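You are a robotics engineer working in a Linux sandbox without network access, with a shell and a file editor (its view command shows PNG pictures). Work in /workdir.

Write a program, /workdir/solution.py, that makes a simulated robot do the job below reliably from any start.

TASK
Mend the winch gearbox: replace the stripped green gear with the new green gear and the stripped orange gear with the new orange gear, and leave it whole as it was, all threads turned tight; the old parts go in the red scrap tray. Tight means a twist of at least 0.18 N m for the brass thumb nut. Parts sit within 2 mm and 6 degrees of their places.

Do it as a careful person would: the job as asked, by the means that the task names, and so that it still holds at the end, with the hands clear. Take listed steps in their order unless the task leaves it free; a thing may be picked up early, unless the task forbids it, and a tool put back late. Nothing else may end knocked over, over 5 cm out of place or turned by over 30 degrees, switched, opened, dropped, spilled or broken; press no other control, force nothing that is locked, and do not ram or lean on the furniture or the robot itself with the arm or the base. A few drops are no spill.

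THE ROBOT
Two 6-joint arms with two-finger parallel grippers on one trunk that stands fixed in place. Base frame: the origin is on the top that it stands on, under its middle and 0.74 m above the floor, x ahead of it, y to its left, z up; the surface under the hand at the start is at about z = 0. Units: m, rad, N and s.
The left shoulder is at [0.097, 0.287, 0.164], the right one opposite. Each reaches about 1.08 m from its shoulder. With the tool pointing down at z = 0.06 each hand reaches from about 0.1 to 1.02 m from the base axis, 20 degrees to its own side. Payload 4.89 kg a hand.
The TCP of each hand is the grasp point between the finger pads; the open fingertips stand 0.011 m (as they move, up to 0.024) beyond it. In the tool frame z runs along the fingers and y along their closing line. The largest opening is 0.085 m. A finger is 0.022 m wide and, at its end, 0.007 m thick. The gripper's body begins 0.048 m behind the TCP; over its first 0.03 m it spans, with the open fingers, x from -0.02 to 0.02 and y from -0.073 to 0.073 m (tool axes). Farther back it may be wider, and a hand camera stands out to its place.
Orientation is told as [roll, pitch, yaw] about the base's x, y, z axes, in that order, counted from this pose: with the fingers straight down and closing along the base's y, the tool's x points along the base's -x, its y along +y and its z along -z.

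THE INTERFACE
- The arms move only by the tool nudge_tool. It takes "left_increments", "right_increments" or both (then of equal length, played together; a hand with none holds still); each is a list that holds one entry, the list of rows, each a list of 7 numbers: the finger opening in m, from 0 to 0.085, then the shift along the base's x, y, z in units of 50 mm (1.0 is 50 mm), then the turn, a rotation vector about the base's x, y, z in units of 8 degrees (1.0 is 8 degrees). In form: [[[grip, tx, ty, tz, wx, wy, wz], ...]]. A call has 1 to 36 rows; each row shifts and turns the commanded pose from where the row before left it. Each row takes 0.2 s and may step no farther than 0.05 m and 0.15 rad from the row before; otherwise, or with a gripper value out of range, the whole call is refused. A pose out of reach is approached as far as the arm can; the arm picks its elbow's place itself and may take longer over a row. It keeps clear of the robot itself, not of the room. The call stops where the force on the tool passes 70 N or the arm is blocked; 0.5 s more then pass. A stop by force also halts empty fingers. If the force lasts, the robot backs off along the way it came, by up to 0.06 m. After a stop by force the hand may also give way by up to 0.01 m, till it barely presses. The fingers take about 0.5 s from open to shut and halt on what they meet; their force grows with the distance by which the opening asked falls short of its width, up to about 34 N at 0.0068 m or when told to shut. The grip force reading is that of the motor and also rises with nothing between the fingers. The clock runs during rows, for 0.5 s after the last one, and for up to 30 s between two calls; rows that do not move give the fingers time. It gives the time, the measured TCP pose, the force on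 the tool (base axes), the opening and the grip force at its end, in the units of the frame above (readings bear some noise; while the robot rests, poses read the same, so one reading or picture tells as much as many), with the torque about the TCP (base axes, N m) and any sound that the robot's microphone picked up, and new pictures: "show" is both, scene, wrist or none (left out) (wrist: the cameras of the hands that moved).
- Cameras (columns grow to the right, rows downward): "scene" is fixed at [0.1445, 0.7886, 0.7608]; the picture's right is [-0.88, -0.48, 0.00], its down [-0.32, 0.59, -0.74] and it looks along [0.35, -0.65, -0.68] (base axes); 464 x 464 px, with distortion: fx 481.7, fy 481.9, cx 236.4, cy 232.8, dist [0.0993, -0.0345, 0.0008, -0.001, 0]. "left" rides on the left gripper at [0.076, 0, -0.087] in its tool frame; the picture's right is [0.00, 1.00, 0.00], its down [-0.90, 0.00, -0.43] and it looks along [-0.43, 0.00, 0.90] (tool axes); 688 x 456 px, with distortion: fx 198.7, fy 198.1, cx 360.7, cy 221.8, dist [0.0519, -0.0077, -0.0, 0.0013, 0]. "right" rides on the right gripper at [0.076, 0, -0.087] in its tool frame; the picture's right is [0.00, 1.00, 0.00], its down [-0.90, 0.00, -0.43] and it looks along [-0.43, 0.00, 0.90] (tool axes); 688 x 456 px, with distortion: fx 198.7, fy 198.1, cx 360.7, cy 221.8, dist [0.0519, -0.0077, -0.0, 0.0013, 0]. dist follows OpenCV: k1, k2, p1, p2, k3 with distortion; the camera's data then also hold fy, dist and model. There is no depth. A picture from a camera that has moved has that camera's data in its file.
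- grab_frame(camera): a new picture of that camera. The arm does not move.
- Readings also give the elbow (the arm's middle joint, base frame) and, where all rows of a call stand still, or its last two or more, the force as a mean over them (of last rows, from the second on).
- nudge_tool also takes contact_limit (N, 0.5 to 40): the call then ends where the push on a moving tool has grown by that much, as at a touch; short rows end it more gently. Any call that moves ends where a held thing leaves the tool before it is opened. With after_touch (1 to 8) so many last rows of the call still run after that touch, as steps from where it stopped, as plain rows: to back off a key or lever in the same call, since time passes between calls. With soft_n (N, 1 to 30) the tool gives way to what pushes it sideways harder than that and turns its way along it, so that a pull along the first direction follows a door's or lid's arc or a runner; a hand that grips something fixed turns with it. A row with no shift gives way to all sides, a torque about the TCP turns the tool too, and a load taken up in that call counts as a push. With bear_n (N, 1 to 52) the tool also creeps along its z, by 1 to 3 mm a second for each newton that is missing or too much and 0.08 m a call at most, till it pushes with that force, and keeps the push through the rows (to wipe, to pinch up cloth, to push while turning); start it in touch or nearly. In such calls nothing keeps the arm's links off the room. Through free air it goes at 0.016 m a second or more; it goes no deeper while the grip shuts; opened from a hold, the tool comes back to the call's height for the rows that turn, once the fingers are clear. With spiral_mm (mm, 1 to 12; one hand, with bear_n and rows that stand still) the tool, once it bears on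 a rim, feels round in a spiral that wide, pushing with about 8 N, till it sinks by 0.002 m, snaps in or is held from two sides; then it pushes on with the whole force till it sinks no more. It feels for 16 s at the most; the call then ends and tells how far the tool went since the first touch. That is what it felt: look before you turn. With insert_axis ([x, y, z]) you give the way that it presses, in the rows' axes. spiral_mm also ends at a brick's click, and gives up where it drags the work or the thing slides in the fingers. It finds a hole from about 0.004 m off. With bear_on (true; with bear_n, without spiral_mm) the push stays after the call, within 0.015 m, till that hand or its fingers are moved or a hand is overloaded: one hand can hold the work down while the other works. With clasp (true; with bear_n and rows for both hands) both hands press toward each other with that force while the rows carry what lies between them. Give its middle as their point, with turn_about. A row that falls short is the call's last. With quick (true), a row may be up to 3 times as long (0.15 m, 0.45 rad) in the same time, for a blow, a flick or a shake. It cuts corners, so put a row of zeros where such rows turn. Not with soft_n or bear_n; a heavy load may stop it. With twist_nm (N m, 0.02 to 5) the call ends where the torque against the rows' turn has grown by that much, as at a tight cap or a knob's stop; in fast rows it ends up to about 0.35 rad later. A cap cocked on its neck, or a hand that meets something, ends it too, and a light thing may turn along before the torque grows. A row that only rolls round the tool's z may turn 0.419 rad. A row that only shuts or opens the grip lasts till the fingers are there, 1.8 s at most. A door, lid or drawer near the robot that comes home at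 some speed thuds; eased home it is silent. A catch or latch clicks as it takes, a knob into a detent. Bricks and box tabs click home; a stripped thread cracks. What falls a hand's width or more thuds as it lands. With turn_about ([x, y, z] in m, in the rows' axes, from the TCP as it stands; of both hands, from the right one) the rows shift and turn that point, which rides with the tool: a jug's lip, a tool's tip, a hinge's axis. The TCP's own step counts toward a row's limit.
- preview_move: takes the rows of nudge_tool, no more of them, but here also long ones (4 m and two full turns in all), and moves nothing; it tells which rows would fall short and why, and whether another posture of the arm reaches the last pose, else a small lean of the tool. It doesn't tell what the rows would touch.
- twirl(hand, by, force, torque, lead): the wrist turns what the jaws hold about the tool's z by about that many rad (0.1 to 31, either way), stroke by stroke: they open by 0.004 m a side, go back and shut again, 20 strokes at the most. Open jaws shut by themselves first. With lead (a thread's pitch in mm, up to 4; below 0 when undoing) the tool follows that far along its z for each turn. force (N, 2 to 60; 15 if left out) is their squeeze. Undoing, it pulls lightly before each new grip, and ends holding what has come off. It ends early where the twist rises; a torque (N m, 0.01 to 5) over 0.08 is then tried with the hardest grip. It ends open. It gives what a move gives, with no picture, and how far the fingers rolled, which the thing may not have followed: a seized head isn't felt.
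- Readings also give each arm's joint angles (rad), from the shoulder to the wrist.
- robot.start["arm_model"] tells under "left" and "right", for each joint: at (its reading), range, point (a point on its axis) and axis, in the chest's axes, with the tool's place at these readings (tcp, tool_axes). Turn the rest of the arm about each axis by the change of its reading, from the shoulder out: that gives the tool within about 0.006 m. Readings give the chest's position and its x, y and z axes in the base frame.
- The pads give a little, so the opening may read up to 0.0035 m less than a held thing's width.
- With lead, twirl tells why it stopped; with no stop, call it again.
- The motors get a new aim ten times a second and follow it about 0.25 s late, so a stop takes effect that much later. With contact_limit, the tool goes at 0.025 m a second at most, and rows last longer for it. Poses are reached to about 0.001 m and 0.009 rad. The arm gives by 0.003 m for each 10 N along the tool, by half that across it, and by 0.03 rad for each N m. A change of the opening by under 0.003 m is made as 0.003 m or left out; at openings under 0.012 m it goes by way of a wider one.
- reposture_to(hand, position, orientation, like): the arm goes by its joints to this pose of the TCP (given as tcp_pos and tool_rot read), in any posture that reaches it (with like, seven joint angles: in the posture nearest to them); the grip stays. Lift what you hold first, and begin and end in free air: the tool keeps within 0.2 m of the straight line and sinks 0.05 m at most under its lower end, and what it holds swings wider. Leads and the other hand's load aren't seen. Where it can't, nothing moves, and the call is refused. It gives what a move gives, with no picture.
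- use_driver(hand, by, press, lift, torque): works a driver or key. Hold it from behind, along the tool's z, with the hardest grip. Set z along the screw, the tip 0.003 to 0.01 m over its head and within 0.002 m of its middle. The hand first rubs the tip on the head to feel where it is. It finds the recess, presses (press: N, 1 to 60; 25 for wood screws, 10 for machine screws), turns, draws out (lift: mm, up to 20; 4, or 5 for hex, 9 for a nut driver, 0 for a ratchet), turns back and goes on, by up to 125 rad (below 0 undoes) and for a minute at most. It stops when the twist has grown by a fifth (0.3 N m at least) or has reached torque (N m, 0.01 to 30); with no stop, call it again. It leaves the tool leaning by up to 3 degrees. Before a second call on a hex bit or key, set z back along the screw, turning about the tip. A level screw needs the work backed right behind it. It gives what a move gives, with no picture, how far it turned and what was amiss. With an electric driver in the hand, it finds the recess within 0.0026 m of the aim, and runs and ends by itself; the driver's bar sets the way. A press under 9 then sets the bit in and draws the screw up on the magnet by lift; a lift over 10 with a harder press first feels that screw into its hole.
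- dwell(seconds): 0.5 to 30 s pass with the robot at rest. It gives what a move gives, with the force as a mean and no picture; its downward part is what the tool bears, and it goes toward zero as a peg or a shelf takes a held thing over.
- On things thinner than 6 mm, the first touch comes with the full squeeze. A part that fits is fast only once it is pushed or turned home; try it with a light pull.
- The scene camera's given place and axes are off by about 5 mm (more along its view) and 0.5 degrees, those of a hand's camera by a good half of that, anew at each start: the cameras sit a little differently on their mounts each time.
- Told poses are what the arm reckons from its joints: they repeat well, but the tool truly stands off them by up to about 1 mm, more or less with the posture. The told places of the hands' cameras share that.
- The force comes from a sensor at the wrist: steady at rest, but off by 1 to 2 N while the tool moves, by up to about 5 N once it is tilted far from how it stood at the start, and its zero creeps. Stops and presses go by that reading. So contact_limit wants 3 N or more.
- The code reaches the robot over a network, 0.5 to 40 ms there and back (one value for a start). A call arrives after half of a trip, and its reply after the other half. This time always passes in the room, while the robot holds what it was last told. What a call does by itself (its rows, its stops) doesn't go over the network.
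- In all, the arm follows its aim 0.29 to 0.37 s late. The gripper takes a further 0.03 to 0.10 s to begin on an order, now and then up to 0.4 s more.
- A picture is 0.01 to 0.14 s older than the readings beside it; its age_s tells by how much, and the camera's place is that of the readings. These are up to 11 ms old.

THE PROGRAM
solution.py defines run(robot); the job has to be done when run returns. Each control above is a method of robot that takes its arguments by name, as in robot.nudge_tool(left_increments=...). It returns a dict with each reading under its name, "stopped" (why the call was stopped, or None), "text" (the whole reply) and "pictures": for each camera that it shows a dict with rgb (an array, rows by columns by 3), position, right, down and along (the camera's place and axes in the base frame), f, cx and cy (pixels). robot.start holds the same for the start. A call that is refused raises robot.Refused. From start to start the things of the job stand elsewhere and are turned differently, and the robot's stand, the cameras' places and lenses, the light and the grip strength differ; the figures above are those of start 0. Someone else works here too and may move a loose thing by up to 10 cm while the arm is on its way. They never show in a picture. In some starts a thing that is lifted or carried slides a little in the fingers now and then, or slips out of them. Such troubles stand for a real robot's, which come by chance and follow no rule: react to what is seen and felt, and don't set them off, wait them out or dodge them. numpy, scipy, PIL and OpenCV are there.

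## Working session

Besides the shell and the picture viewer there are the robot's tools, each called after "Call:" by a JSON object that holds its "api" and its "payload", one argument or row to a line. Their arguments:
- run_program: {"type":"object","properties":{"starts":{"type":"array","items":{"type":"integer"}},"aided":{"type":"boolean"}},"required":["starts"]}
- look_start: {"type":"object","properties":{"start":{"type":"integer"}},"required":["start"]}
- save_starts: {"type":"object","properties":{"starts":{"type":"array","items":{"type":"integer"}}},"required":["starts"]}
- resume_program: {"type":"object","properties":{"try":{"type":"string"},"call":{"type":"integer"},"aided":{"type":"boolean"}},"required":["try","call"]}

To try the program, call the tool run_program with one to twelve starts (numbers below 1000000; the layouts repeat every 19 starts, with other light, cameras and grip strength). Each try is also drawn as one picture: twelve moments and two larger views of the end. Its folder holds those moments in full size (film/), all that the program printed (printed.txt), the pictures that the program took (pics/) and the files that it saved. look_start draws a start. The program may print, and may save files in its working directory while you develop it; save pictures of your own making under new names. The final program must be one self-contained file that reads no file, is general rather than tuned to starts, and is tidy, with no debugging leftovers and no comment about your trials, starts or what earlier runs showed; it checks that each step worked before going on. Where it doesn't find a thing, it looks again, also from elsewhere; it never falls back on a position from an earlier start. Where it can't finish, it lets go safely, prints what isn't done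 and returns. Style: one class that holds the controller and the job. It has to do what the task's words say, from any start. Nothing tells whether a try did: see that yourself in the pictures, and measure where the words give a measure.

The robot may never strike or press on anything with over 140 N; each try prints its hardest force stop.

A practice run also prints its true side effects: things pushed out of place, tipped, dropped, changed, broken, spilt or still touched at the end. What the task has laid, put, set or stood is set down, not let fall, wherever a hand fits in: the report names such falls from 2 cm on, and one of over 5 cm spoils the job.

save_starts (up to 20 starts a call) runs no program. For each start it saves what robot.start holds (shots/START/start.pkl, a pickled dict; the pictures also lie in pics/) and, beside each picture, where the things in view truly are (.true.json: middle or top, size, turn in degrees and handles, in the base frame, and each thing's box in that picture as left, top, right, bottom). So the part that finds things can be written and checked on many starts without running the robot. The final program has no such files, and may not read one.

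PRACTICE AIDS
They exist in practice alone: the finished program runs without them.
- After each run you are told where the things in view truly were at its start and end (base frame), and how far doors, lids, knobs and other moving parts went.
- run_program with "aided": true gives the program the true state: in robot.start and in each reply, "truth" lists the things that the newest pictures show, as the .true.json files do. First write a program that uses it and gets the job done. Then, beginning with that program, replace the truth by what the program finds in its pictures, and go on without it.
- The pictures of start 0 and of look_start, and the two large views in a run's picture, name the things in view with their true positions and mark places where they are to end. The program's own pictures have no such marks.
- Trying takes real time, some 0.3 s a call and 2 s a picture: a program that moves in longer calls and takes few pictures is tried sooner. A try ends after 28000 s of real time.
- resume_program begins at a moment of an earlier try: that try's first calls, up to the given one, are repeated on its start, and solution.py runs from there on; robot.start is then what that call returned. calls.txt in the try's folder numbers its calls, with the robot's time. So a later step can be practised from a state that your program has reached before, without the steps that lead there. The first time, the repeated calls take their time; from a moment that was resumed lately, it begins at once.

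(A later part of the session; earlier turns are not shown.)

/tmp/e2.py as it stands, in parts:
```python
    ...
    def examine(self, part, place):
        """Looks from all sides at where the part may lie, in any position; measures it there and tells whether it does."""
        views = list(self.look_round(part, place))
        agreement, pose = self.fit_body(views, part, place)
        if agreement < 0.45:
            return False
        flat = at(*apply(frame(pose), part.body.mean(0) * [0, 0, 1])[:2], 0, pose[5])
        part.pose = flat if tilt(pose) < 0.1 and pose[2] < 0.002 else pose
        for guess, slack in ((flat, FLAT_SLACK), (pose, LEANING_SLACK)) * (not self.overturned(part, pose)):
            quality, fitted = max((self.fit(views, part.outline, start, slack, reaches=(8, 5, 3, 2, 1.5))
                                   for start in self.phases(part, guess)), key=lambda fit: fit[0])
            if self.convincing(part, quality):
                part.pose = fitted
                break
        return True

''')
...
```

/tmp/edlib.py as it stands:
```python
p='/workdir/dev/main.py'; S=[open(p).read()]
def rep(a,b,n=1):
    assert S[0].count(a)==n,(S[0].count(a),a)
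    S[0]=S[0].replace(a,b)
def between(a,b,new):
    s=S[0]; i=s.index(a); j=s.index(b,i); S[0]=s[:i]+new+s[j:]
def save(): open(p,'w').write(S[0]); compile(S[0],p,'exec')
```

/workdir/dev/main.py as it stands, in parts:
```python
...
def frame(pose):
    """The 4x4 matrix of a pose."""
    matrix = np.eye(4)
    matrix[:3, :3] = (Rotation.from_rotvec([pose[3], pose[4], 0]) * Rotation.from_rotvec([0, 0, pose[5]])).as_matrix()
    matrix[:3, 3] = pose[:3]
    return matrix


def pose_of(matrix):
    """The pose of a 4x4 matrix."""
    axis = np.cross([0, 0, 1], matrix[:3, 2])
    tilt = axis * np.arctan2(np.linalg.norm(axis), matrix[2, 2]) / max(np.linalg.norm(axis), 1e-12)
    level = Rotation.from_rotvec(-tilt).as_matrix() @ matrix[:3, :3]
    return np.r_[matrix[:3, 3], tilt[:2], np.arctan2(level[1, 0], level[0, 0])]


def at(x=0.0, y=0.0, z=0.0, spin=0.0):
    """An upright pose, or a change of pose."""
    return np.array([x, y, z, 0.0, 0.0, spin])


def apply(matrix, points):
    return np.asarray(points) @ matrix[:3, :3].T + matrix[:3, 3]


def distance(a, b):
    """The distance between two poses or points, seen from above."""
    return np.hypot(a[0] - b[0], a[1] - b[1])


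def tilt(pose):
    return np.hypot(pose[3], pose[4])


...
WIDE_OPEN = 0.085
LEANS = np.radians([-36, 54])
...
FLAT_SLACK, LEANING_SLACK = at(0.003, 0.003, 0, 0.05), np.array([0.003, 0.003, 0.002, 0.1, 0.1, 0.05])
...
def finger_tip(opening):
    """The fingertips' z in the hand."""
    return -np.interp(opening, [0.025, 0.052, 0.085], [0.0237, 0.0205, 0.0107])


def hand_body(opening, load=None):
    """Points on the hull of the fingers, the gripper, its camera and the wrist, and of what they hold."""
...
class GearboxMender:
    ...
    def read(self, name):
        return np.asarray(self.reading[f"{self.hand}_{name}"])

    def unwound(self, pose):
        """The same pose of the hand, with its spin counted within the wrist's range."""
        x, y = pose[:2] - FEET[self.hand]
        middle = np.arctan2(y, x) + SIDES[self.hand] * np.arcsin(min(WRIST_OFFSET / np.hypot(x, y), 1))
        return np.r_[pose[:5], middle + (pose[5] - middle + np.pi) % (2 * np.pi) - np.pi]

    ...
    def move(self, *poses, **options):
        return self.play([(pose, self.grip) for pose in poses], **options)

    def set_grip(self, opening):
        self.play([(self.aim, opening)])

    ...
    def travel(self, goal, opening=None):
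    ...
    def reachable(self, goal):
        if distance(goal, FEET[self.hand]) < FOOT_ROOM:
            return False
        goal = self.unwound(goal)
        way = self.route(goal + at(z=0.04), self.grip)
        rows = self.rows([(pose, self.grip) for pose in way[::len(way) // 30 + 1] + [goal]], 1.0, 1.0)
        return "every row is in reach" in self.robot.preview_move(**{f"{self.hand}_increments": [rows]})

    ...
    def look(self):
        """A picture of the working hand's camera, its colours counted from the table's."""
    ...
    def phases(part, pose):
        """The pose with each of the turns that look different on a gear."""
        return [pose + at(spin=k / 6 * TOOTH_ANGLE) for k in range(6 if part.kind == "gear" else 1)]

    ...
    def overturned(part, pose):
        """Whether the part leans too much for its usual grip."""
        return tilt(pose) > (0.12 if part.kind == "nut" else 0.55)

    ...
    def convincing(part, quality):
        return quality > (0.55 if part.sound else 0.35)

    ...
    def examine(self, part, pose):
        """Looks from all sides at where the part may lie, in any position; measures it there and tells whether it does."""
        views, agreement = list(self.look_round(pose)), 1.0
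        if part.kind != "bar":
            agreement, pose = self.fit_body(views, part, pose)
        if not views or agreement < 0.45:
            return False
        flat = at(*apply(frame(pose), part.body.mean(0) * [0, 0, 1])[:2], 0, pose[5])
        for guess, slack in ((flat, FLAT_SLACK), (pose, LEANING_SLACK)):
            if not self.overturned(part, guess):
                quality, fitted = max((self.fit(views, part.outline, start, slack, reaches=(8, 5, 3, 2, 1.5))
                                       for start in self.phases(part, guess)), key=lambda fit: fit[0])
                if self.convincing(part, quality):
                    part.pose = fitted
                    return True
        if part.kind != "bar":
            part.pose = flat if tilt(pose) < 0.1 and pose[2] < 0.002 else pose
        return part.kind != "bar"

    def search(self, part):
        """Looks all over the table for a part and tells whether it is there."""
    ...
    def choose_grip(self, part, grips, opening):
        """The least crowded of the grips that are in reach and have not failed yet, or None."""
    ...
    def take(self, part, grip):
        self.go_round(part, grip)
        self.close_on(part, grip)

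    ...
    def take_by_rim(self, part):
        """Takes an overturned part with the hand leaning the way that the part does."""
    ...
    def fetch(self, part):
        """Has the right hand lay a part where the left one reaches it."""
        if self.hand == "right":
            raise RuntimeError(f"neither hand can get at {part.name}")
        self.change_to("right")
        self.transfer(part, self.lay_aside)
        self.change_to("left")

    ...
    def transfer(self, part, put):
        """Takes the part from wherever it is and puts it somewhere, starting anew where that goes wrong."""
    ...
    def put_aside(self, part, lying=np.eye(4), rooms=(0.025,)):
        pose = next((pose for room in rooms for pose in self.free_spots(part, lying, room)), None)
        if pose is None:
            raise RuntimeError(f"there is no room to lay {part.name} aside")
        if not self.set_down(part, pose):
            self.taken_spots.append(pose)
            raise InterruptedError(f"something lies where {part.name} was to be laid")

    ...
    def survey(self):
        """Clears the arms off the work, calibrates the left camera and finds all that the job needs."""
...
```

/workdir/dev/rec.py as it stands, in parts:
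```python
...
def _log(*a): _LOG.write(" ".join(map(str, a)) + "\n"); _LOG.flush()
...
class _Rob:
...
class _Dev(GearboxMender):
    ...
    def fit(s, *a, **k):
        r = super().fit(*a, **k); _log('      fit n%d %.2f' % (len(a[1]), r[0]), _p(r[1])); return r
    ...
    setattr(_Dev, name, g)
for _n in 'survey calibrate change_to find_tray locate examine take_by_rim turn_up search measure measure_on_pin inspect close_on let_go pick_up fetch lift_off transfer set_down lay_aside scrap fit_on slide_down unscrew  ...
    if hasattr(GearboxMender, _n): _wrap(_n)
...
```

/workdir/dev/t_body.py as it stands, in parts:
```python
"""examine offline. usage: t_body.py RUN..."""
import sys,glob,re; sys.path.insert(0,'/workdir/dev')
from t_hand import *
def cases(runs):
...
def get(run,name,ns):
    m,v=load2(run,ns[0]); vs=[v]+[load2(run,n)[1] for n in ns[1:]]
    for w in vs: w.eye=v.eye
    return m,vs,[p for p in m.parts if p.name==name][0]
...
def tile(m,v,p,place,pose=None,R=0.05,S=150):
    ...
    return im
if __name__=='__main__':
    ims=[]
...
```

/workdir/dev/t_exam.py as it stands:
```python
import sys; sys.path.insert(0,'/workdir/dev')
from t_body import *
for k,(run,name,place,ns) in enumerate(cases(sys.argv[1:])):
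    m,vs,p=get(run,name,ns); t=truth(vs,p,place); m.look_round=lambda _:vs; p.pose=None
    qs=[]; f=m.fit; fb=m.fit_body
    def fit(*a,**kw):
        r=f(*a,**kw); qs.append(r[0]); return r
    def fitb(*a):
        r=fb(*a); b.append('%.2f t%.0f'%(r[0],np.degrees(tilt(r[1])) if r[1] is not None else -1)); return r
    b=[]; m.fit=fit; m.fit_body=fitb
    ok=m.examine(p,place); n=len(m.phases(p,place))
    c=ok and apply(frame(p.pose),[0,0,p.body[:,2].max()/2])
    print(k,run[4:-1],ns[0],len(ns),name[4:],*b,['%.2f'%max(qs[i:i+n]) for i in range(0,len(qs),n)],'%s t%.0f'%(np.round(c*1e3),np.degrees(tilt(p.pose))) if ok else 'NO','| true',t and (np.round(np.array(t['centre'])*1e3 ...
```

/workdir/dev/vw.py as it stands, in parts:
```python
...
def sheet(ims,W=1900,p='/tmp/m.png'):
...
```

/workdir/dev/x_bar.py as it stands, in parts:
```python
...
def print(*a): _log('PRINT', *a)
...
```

```bash
cd /workdir; python3 - <<'E'
s=open('/tmp/e2.py').read()
a=s.index("        for guess, slack in ((flat, FLAT_SLACK), (pose, LEANING_SLACK)) * (not"); b=s.index("        return True\n",a)
s=s[:a]+'''        for guess, slack in ((flat, FLAT_SLACK), (pose, LEANING_SLACK)):
            if not self.overturned(part, pose if part.kind == "bar" else guess):
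                quality, fitted = max((self.fit(views, part.outline, start, slack, reaches=(8, 5, 3, 2, 1.5))
                                       for start in self.phases(part, guess)), key=lambda fit: fit[0])
                if self.convincing(part, quality):
                    part.pose = fitted
                    break
'''+s[b:]
s=s.replace("save()\n",'''
between(\'\'\'    def rim_grips(self\'\'\',\'\'\'        leaning = np.arctan2\'\'\',\'\'\'    def rim_grips(self, wheel):
        """The hand's poses on the rim of an overturned round part, first those that can turn it the farthest."""
        rim = wheel.body[np.hypot(*wheel.body.T[:2]) > wheel.half[0] - 0.001]
        middle = apply(frame(wheel.pose), rim.mean(0))
\'\'\')
rep(\'\'\'                    hand[2, 3] += max(floor + 0.0015 - apply(hand, hand_body(wheel.width))[:, 2].min(), 0)
                    grips.append((min(abs(share * limit) + back, tilt(wheel.pose)), -share, self.unwound(pose_of(hand))))
\'\'\',\'\'\'                    grips.append((min(abs(share * limit) + back, tilt(wheel.pose)), -share, self.raised(hand, wheel)))
\'\'\')
rep(\'\'\'    def rim_grips(self\'\'\',\'\'\'    def raised(self, hand, part):
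        """The hand's pose, lifted as far as its closed fingers need to stay off what the part lies on."""
        floor = max(apply(frame(part.pose), part.body)[:, 2].min(), 0)
        rise = floor + 0.0015 - apply(hand, hand_body(part.width))[:, 2].min()
        return self.unwound(pose_of(hand) + at(z=max(rise, 0)))

    def rim_grips(self\'\'\')
between(\'\'\'    def take_by_rim(self\'\'\',\'\'\'    def fetch(self\'\'\',\'\'\'    def take_overturned(self, part):
        """Takes a round part by its rim, or the bar by its edges or faces; the hand then holds a stand-in for it."""
        stand_in = copy(part)
        if part.kind == "bar":
            matrix = frame(part.pose) @ frame(at(z=0.00225))
            roll = np.arctan2(matrix[2, 1], matrix[2, 2])
            level, quarters = matrix @ frame([0, 0, 0, -roll, 0, 0]), round(roll / (np.pi / 2))
            stand_in.width, span = (0.0045, 0.005 + 0.03 * abs(np.cos(roll))) if quarters % 2 else (0.03, 0.03)
            grips = [self.raised(level @ frame(at(x, 0, -finger_tip(stand_in.width) - 0.002, turn)), stand_in)
                     for x in (0, -0.025) for turn in (0, np.pi)]
            stand_in.pose = pose_of(level @ frame([0, 0, 0, quarters * np.pi / 2, 0, 0]) @ frame(at(z=-0.00225)))
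        else:
            stand_in.width = span = 2 * part.half[0]
            grips = self.rim_grips(stand_in)
        grip = self.choose_grip(part, grips, span + 0.02)
        if grip is None:
            return self.fetch(part)
        self.travel(grip + at(z=0.06), span + 0.02)
        part.pose = None
        self.take(stand_in, grip)
        self.move(self.aim + at(z=0.02), step=0.02)

    def turn_up(self, part):
        """Sets the overturned part down as nearly upright as the hand can lean, and sees how it then lies."""
        stand_in, grasp = self.held, frame(self.held.grasp)
        ends = ([-SIDE_LEAN, 0], [SIDE_LEAN, 0]) if part.kind == "bar" else np.outer(LEANS, [0, 1])
        lean = min((frame([0, 0, 0, *lean, 0]) for lean in np.linspace(*ends, 31)), key=lambda lean: tilt(pose_of(lean @ grasp)))
        lean[2, 3] = 0.001 - apply(lean, hand_body(stand_in.width, stand_in))[:, 2].min()
        self.put_aside(stand_in, lean @ self.squared_grasp(stand_in), rooms=(0.1, 0.06, 0.025))
        self.move(self.aim + at(z=0.03))
        self.examine(part, stand_in.pose)

\'\'\')
rep(\'\'\'    def carrying(self, part, pose):
        """The hand's pose that gives the held part this pose; of a round part the spin is taken as the hand's."""
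        grasp = part.grasp if part.kind == "bar" else part.grasp * [1, 1, 1, 1, 1, 0]
        return self.unwound(pose_of(frame(pose) @ np.linalg.inv(frame(grasp))))
\'\'\',\'\'\'    @staticmethod
    def squared_grasp(part):
        """The held part's frame in the hand; of a round part the spin is taken as the hand's."""
        return frame(part.grasp * [1, 1, 1, 1, 1, part.kind == "bar"])

    def carrying(self, part, pose):
        """The hand's pose that gives the held part this pose."""
        return self.unwound(pose_of(frame(pose) @ np.linalg.inv(self.squared_grasp(part))))
\'\'\')
rep("self.take_by_rim(part)","self.take_overturned(part)")
save()
''')
open('/tmp/e2.py','w').write(s)
E
cd /tmp && python3 e2.py; cd /workdir; sed -i 's/take_by_rim/take_overturned/' dev/rec.py; sed -i 's/m.look_round=lambda _:vs/m.look_round=lambda *_:vs/' dev/t_exam.py; time python3 dev/t_exam.py 021 > /tmp/ex_new2.txt; python3 - <<'E'
import re
for a,b in zip(open('/tmp/ex_new.txt'),open('/tmp/ex_new2.txt')):
    f=lambda l:(re.search(r'\[ *(-?\d+)\. +(-?\d+)\. +(-?\d+)\.\] t(\d+)',l))
    x,y=f(a),f(b)
    if (x is None)!=(y is None) or (x and max(abs(int(p)-int(q)) for p,q in zip(x.groups(),y.groups()))>3): print(a+'   '+b,end='')
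E
```

```text
7 start127 89 4 bearing bar ['0.16', '0.18'] NO | true ([247.0, 111.0, 40.0], 0)
   7 start127 89 4 bearing bar 0.51 t0 ['0.14', '0.59'] [247. 112.  39.] t1 | true ([247.0, 111.0, 40.0], 0)
19 start128 36 3 first nut 0.92 t91 ['0.33'] [451.  97.  12.] t91 | true ([452.0, 97.0, 13.0], 90)
   19 start128 36 3 first nut 0.86 t150 ['0.38'] [452.  98.  13.] t150 | true ([452.0, 97.0, 13.0], 90)
41 start129 80 3 bearing bar ['0.26', '0.49'] NO | true ([207.0, 153.0, 15.0], 20)
   41 start129 80 3 bearing bar 0.61 t20 ['0.34', '0.78'] [207. 153.  14.] t21 | true ([207.0, 153.0, 15.0], 20)
65 start131 53 4 bearing bar ['0.17', '0.20'] NO | true None
   65 start131 53 4 bearing bar 0.52 t155 [] [210. 110.   1.] t155 | true None
66 start131 58 3 bearing bar ['0.21', '0.73'] [206. 113.  14.] t22 | true ([206.0, 114.0, 15.0], 22)
   66 start131 58 3 bearing bar 0.40 t165 [] NO | true ([206.0, 114.0, 15.0], 22)
real	1m22.823s
user	1m21.576s
sys	0m1.792s
```

```bash
cd /workdir; cat > dev/x_bar2.py <<'E'

def _seed(robot): return int(robot.start['pictures']['left']['rgb'].astype(int).sum())
class _Bar(_Dev):
    def tumble(s, part):
        for _ in range(20):
            pose = pose_of(s.gearbox @ frame(at(s.rng.uniform(-0.015, 0.015), s.rng.choice([-1, 1]) * s.rng.uniform(0.008, 0.05), s.rng.uniform(0.085, 0.1), s.rng.uniform(-0.06, 0.06))))
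            if s.reachable(s.carrying(part, pose)): break
        s.travel(s.carrying(part, pose)); s.held = None; part.pose = None; s.set_grip(part.width + 0.012); s.robot.dwell(seconds=2)
    def state(s):
        t = [t for t in s.robot.lastpic.get('truth') or [] if t['name'] == 'bearing bar']
        return ' '.join('%s y%s t%s z%s' % (np.round(apply(np.linalg.inv(s.gearbox), x['centre'])[:2] * 1e3), x['yaw'], x['tilt'], x['foot_top_z']) for x in t)
    def examine(s, part, place):
        r = super().examine(part, place); s.hist.append('%s:%s' % (s.state().split(' t')[-1].split()[:1], round(np.degrees(tilt(part.pose))) if r else 'NO')); return r
    def run(s):
        s.hist = []; s.survey()
        for nut in s.nuts: s.transfer(nut, s.lay_aside)
        for k in range(5):
            before, c0, n0 = '?', s.nv, s.robot.n
            try:
                s.transfer(s.bar, s.tumble); s.hist = []
                s.move(s.aim + at(z=0.05)); s.travel(pose_of(s.gearbox @ frame(at(0, 0, 0.3, -np.pi / 2))), WIDE_OPEN); s.look(); before = s.state(); n0, c0 = s.robot.n, s.nv
                s.transfer(s.bar, s.lay_aside)
                _log('RESULT ok view', c0, 'call', n0, '+%d' % (s.robot.n - n0), before, *s.hist)
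            except (RuntimeError, InterruptedError) as e:
                _log('RESULT FAIL view', c0, 'call', n0, before, *s.hist, e)
                break
def print(*a): _log('PRINT', *a)
def run(robot):
    r = _Rob(robot); m = _Bar(r); m.rng = np.random.default_rng(_seed(robot))
    try: m.run()
    except Exception: _log(_tb.format_exc()); print(_tb.format_exc()[-1500:])
E
cat dev/main.py dev/rec.py dev/x_bar2.py > solution.py; python3 -c "import solution"; cat > dev/rb.sh <<'E'
#!/bin/sh
grep -h -A0 "Traceback" -A14 /workdir/runs/$1_*/log.txt | head -20
grep "RESULT" /workdir/runs/$1_*/log.txt | sed "s/.*_start//; s/.log.txt:RESULT//; s/'//g" | cut -c1-${2:-200}
E
chmod +x dev/rb.sh
```

```text
(no output)
```

Call:
{"api": "run_program", "payload": {
  "starts": [133,134,135,136,137,138],
  "aided": true
}}

```text
start 133: the program ran to its end; ended at 443 s after 242 calls; force stops 0; side effects: none; picture: runs/024_start133/film.png
truly, at the start (base frame, m): bearing bar middle [0.33, 0.084, 0.076], turned -90.0 degrees; green gear middle [0.217, 0.138, 0.017], turned -49.0 degrees; orange gear middle [0.426, 0.102, 0.013], turned 177.0 degrees; blue gear middle [0.33, 0.035, 0.057], turned -90.0 degrees; brass thumb nut middle [0.33, 0.174, 0.078], turned -90.0 degrees; brass thumb nut middle [0.33, -0.005, 0.078], turned -90.0 degrees; stripped green gear middle [0.332, 0.108, 0.048], turned -90.0 degrees; stripped orange gear middle [0.332, 0.072, 0.053], turned -90.0 degrees; red scrap tray inside top [0.31, -0.2, 0.004], turned -90.0 degrees; gearbox leaflet middle [0.611, 0.098, 0.133], turned -94.0 degrees; red scrap tray middle [0.31, -0.2, 0.015], turned -90.0 degrees
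truly, at the end (base frame, m): bearing bar middle [0.261, 0.096, 0.019], turned -78.0 degrees; green gear middle [0.198, 0.133, 0.017], turned -47.0 degrees; orange gear middle [0.426, 0.102, 0.013], turned 177.0 degrees; blue gear middle [0.33, 0.035, 0.057], turned -90.0 degrees; brass thumb nut middle [0.33, 0.239, 0.008], turned 103.0 degrees; brass thumb nut middle [0.399, -0.071, 0.008], turned 107.0 degrees; stripped green gear middle [0.332, 0.108, 0.048], turned -90.0 degrees; stripped orange gear middle [0.332, 0.072, 0.053], turned -90.0 degrees; gearbox leaflet middle [0.611, 0.098, 0.133], turned -94.0 degrees; red scrap tray middle [0.31, -0.2, 0.015], turned -90.0 degrees

start 134: the program ran to its end; ended at 656 s after 392 calls; force stops 0; side effects: none; picture: runs/024_start134/film.png
truly, at the start (base frame, m): bearing bar middle [0.33, 0.034, 0.076], turned -90.0 degrees; green gear middle [0.46, 0.278, 0.017], turned -10.0 degrees; orange gear middle [0.298, 0.226, 0.013], turned -39.0 degrees; blue gear middle [0.33, -0.015, 0.057], turned -90.0 degrees; brass thumb nut middle [0.33, 0.124, 0.078], turned -90.0 degrees; brass thumb nut middle [0.33, -0.055, 0.078], turned -90.0 degrees; stripped green gear middle [0.332, 0.058, 0.048], turned -90.0 degrees; stripped orange gear middle [0.332, 0.022, 0.053], turned -90.0 degrees; red scrap tray inside top [0.31, -0.25, 0.004], turned -90.0 degrees; gearbox leaflet middle [0.575, -0.082, 0.133], turned -105.0 degrees; red scrap tray middle [0.31, -0.25, 0.015], turned -90.0 degrees
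truly, at the end (base frame, m): bearing bar middle [0.399, 0.029, 0.01], turned -92.0 degrees; green gear middle [0.46, 0.278, 0.017], turned -10.0 degrees; orange gear middle [0.298, 0.226, 0.013], turned -39.0 degrees; blue gear middle [0.33, -0.015, 0.057], turned -90.0 degrees; brass thumb nut middle [0.37, 0.199, 0.008], turned 105.0 degrees; brass thumb nut middle [0.399, -0.121, 0.008], turned 107.0 degrees; stripped green gear middle [0.332, 0.058, 0.048], turned -90.0 degrees; stripped orange gear middle [0.332, 0.022, 0.053], turned -90.0 degrees; red scrap tray inside top [0.31, -0.25, 0.004], turned -90.0 degrees; gearbox leaflet middle [0.575, -0.082, 0.133], turned -105.0 degrees; red scrap tray middle [0.31, -0.25, 0.015], turned -90.0 degrees

start 135: the program ran to its end; ended at 707 s after 423 calls; force stops 2, the hardest at 116 N; side effects: none; picture: runs/024_start135/film.png
truly, at the start (base frame, m): bearing bar middle [0.28, -0.065, 0.076], turned -90.0 degrees; green gear middle [0.114, 0.109, 0.017], turned -139.0 degrees; orange gear middle [0.309, 0.168, 0.013], turned -45.0 degrees; blue gear middle [0.28, -0.114, 0.057], turned -90.0 degrees; brass thumb nut middle [0.28, 0.024, 0.078], turned -90.0 degrees; brass thumb nut middle [0.28, -0.155, 0.078], turned -90.0 degrees; stripped green gear middle [0.282, -0.042, 0.048], turned -90.0 degrees; stripped orange gear middle [0.282, -0.078, 0.053], turned -90.0 degrees; red scrap tray inside top [0.26, -0.35, 0.004], turned -90.0 degrees; gearbox leaflet middle [0.542, -0.154, 0.133], turned -99.0 degrees; red scrap tray middle [0.26, -0.35, 0.015], turned -90.0 degrees
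truly, at the end (base frame, m): bearing bar middle [0.238, -0.07, 0.033], turned -90.0 degrees; green gear middle [0.114, 0.109, 0.017], turned -139.0 degrees; orange gear middle [0.309, 0.168, 0.013], turned -45.0 degrees; blue gear middle [0.28, -0.114, 0.057], turned -90.0 degrees; brass thumb nut middle [0.28, 0.09, 0.008], turned 102.0 degrees; brass thumb nut middle [0.35, -0.221, 0.008], turned 104.0 degrees; stripped green gear middle [0.283, -0.042, 0.048], turned -90.0 degrees; stripped orange gear middle [0.282, -0.078, 0.053], turned -90.0 degrees; red scrap tray inside top [0.26, -0.35, 0.004], turned -90.0 degrees; gearbox leaflet middle [0.542, -0.154, 0.133], turned -99.0 degrees; red scrap tray middle [0.26, -0.35, 0.015], turned -90.0 degrees

start 136: the program ran to its end; ended at 925 s after 542 calls; force stops 0; side effects: none; picture: runs/024_start136/film.png
truly, at the start (base frame, m): bearing bar middle [0.28, -0.065, 0.076], turned -90.0 degrees; orange gear middle [0.145, 0.278, 0.013], turned 69.0 degrees; blue gear middle [0.28, -0.114, 0.057], turned -90.0 degrees; brass thumb nut middle [0.28, 0.024, 0.078], turned -90.0 degrees; brass thumb nut middle [0.28, -0.155, 0.078], turned -90.0 degrees; stripped green gear middle [0.282, -0.042, 0.048], turned -90.0 degrees; stripped orange gear middle [0.282, -0.078, 0.053], turned -90.0 degrees; red scrap tray inside top [0.26, -0.35, 0.004], turned -90.0 degrees; gearbox leaflet middle [0.456, -0.085, 0.133], turned -91.0 degrees
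truly, at the end (base frame, m): bearing bar middle [0.371, 0.327, 0.01], turned 90.0 degrees; green gear middle [0.114, 0.025, 0.017], turned 92.0 degrees; orange gear middle [0.145, 0.278, 0.013], turned 69.0 degrees; blue gear middle [0.28, -0.114, 0.057], turned -90.0 degrees; brass thumb nut middle [0.281, 0.09, 0.008], turned 104.0 degrees; brass thumb nut middle [0.171, -0.151, 0.008], turned 107.0 degrees; stripped green gear middle [0.282, -0.042, 0.048], turned -90.0 degrees; stripped orange gear middle [0.282, -0.078, 0.053], turned -90.0 degrees; red scrap tray inside top [0.26, -0.35, 0.004], turned -90.0 degrees; gearbox leaflet middle [0.456, -0.085, 0.133], turned -91.0 degrees; red scrap tray middle [0.26, -0.35, 0.015], turned -90.0 degrees

start 137: the program ran to its end; ended at 702 s after 409 calls; force stops 0; side effects: none; picture: runs/024_start137/film.png
truly, at the start (base frame, m): bearing bar middle [0.28, 0.035, 0.076], turned -90.0 degrees; green gear middle [0.116, 0.068, 0.017], turned -127.0 degrees; orange gear middle [0.369, 0.349, 0.013], turned -59.0 degrees; blue gear middle [0.28, -0.014, 0.057], turned -90.0 degrees; brass thumb nut middle [0.28, 0.124, 0.078], turned -90.0 degrees; brass thumb nut middle [0.28, -0.055, 0.078], turned -90.0 degrees; stripped green gear middle [0.282, 0.058, 0.048], turned -90.0 degrees; stripped orange gear middle [0.282, 0.022, 0.053], turned -90.0 degrees; red scrap tray inside top [0.26, -0.25, 0.004], turned -90.0 degrees; gearbox leaflet middle [0.479, 0.025, 0.133], turned -78.0 degrees; red scrap tray middle [0.26, -0.25, 0.015], turned -90.0 degrees
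truly, at the end (base frame, m): bearing bar middle [0.349, 0.032, 0.015], turned -86.0 degrees; green gear middle [0.116, 0.068, 0.017], turned -127.0 degrees; orange gear middle [0.369, 0.349, 0.013], turned -59.0 degrees; blue gear middle [0.28, -0.015, 0.057], turned -90.0 degrees; brass thumb nut middle [0.281, 0.189, 0.008], turned 104.0 degrees; brass thumb nut middle [0.35, -0.12, 0.008], turned -3.0 degrees; stripped green gear middle [0.282, 0.058, 0.048], turned -90.0 degrees; stripped orange gear middle [0.282, 0.022, 0.053], turned -88.0 degrees; red scrap tray inside top [0.26, -0.25, 0.004], turned -90.0 degrees; red scrap tray middle [0.26, -0.25, 0.015], turned -90.0 degrees; gearbox leaflet middle [0.479, 0.025, 0.133], turned -78.0 degrees

start 138: the program ran to its end; ended at 1182 s after 749 calls; force stops 0; side effects: none; picture: runs/024_start138/film.png
truly, at the start (base frame, m): bearing bar middle [0.33, -0.016, 0.076], turned -90.0 degrees; green gear middle [0.443, 0.024, 0.017], turned 53.0 degrees; orange gear middle [0.374, 0.192, 0.013], turned 92.0 degrees; blue gear middle [0.33, -0.065, 0.057], turned -90.0 degrees; brass thumb nut middle [0.33, 0.074, 0.078], turned -90.0 degrees; brass thumb nut middle [0.33, -0.105, 0.078], turned -90.0 degrees; stripped green gear middle [0.332, 0.008, 0.048], turned -90.0 degrees; stripped orange gear middle [0.332, -0.028, 0.053], turned -90.0 degrees; red scrap tray inside top [0.31, -0.3, 0.004], turned -90.0 degrees; gearbox leaflet middle [0.603, 0.027, 0.133], turned -87.0 degrees; red scrap tray middle [0.31, -0.3, 0.015], turned -90.0 degrees
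truly, at the end (base frame, m): bearing bar middle [0.417, -0.005, 0.01], turned -84.0 degrees; green gear middle [0.475, 0.023, 0.017], turned 60.0 degrees; orange gear middle [0.374, 0.192, 0.013], turned 92.0 degrees; blue gear middle [0.33, -0.065, 0.057], turned -86.0 degrees; brass thumb nut middle [0.301, 0.139, 0.008], turned 103.0 degrees; brass thumb nut middle [0.4, -0.171, 0.008], turned 106.0 degrees; stripped green gear middle [0.332, 0.008, 0.048], turned -90.0 degrees; stripped orange gear middle [0.332, -0.028, 0.053], turned -92.0 degrees; red scrap tray inside top [0.31, -0.3, 0.004], turned -90.0 degrees; red scrap tray middle [0.31, -0.3, 0.015], turned -90.0 degrees; gearbox leaflet middle [0.603, 0.027, 0.133], turned -87.0 degrees
```

```bash
cd /workdir; dev/rb.sh 024
```

```text
133 FAIL view 14 call 184 [11. 69.] y-78.0 t15 z[0.0, 0.038] [15]:16 neither hand can get at the bearing bar
134 ok view 14 call 184 +36 [  6. -72.] y-94.0 t0 z[0.0, 0.02] [0]:0
134 FAIL view 24 call 236 [ -6. -69.] y-92.0 t121 z[-0.008, 0.028] [121]:NO [121]:NO [121]:NO [121]:NO [121]:NO [121]:NO [121]:NO [121]:NO neither hand can get at the bearing bar
135 ok view 14 call 184 +76 [ -13. -103.] y-98.0 t0 z[0.0, 0.02] [0]:NO [0]:NO [0]:NO [0]:7
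135 ok view 34 call 276 +78 [ 36. -79.] y-93.0 t0 z[0.0, 0.02] [0]:NO [0]:NO [0]:NO [0]:6
135 FAIL view 54 call 370 [-5. 42.] y-90.0 t7 z[0.01, 0.057] [7]:NO [7]:172 neither hand can get at the bearing bar
136 FAIL view 14 call 184 [ 3. 93.] y-54.0 t2 z[0.01, 0.037] [2]:175 [0]:NO [0]:174 [0]:174 [0]:NO [0]:NO [0]:173 [0]:173 [0]:173 [0]:173 [0]:173 [0]:NO [0]:NO neither hand can get at the bearing bar
137 FAIL view 15 call 201 [ -2. -69.] y-86.0 t90 z[0.0, 0.03] [90]:NO [90]:NO [90]:NO [90]:53 [90]:NO [90]:NO [90]:NO [90]:NO [90]:NO [90]:NO neither hand can get at the bearing bar
138 ok view 14 call 184 +54 [ -22. -118.] y-87.0 t9 z[0.0, 0.031] [9]:174 [18]:20
138 ok view 27 call 254 +153 [-10. -89.] y-97.0 t0 z[0.0, 0.02] [0]:NO [0]:NO [0]:NO [0]:NO [0]:NO [0]:3
138 ok view 66 call 423 +47 [-8. 65.] y-111.0 t11 z[0.0, 0.058] [11]:NO [11]:11
138 ok view 78 call 486 +48 [  5. -68.] y-91.0 t0 z[0.0, 0.02] [0]:NO [0]:2
138 FAIL view 91 call 550 [ 10. -87.] y-84.0 t121 z[-0.008, 0.028] [121]:NO [121]:NO [121]:NO [121]:NO [121]:NO [121]:NO [121]:NO [121]:NO [121]:NO [121]:NO [121]:NO [121]:NO [121]:NO neither hand can
```

```bash
cd /workdir; grep -B7 -A1 "passed its limit" runs/024_start135/log.txt | cut -c1-200; cat > dev/t_bar.py <<'E'
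import sys; sys.path.insert(0,'/workdir/dev')
from t_body import *
def bar_cases(runs):
    for run,name,place,ns in cases(runs):
        if 'bar' in name:
            m,vs,p=get(run,name,ns); p.pose=None
            c=[t for v in vs for t in (v.truth or []) if t['name']=='bearing bar']
            yield run,ns,m,vs,p,place,(c[0] if c else None)
if __name__=='__main__':
    ims=[]; seen=set()
    for run,ns,m,vs,p,place,t in bar_cases(['024']):
        key=(run,str(t))
        if key in seen or t is None or distance(t['centre'],place)>0.06: continue
        seen.add(key)
        for v in vs: im=tile(m,v,p,place,R=0.13,S=220); cv2.putText(im,'%s/%d t%d'%(run[-4:-1],ns[0],t['tilt']),(2,12),0,0.4,(0,255,255)); ims.append(im)
        ims+=[im*0]*(4-len(vs))
    sheet(ims[:48],1770)
E
python3 dev/t_bar.py
```

```text
    VIEW 23
  #220 t=413.0 l n16  [378.1 -184.0 149.8 | 0.0 -0.4 45.0] F [-0.2, 0.6, -0.3] Mz 0.01 op 0.0851 0.0  
  #221 t=413.9 l n1  [378.2 -183.9 149.9 | 0.0 -0.3 44.9] F [-0.3, 0.4, 0.0] Mz 0.02 op 0.0851 0.0  
    VIEW 24
      fit_body 0.12 [449.7 -104.4 22.1 | 140.8 -95.5 38.6] tilt 170 cpu 0.3
< examine False None
> examine the bearing bar [614.3 35.6 0.0 | 0.0 0.0 0.0] (call 222)
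  #224 t=419.5 l n29  [631.6 66.5 283.9 | 7.2 0.6 -95.4] F [-0.8, -0.2, -0.1] Mz 0.03 op 0.0823 3.8 STOP stopped in row 24 (left hand): the force on the tool passed its limit at 106 N (the readings ar
<! examine InterruptedError('the hand did not get to where it was sent')
--
    VIEW 43
  #313 t=537.0 l n16  [377.7 -183.9 150.4 | 0.3 -0.2 45.0] F [-0.1, -0.2, -0.1] Mz 0.02 op 0.0851 0.0  {'stops so far': '1, the hardest at 106 N'}
  #314 t=537.9 l n1  [377.6 -183.9 150.2 | 0.3 -0.2 45.1] F [-0.2, -0.3, -0.2] Mz 0.02 op 0.0851 0.0  {'stops so far': '1, the hardest at 106 N'}
    VIEW 44
      fit_body 0.06 [445.4 -102.8 14.0 | 31.1 115.9 75.0] tilt 120 cpu 0.2
< examine False None
> examine the bearing bar [614.0 35.3 0.0 | 0.0 0.0 0.0] (call 315)
  #317 t=543.5 l n29  [634.2 71.4 277.5 | 8.4 1.0 -96.8] F [-2.5, -0.1, -3.1] Mz 0.03 op 0.0796 0.0 STOP stopped in row 24 (left hand): the force on the tool passed its limit at 116 N (the readings ar
<! examine InterruptedError('the hand did not get to where it was sent')
```

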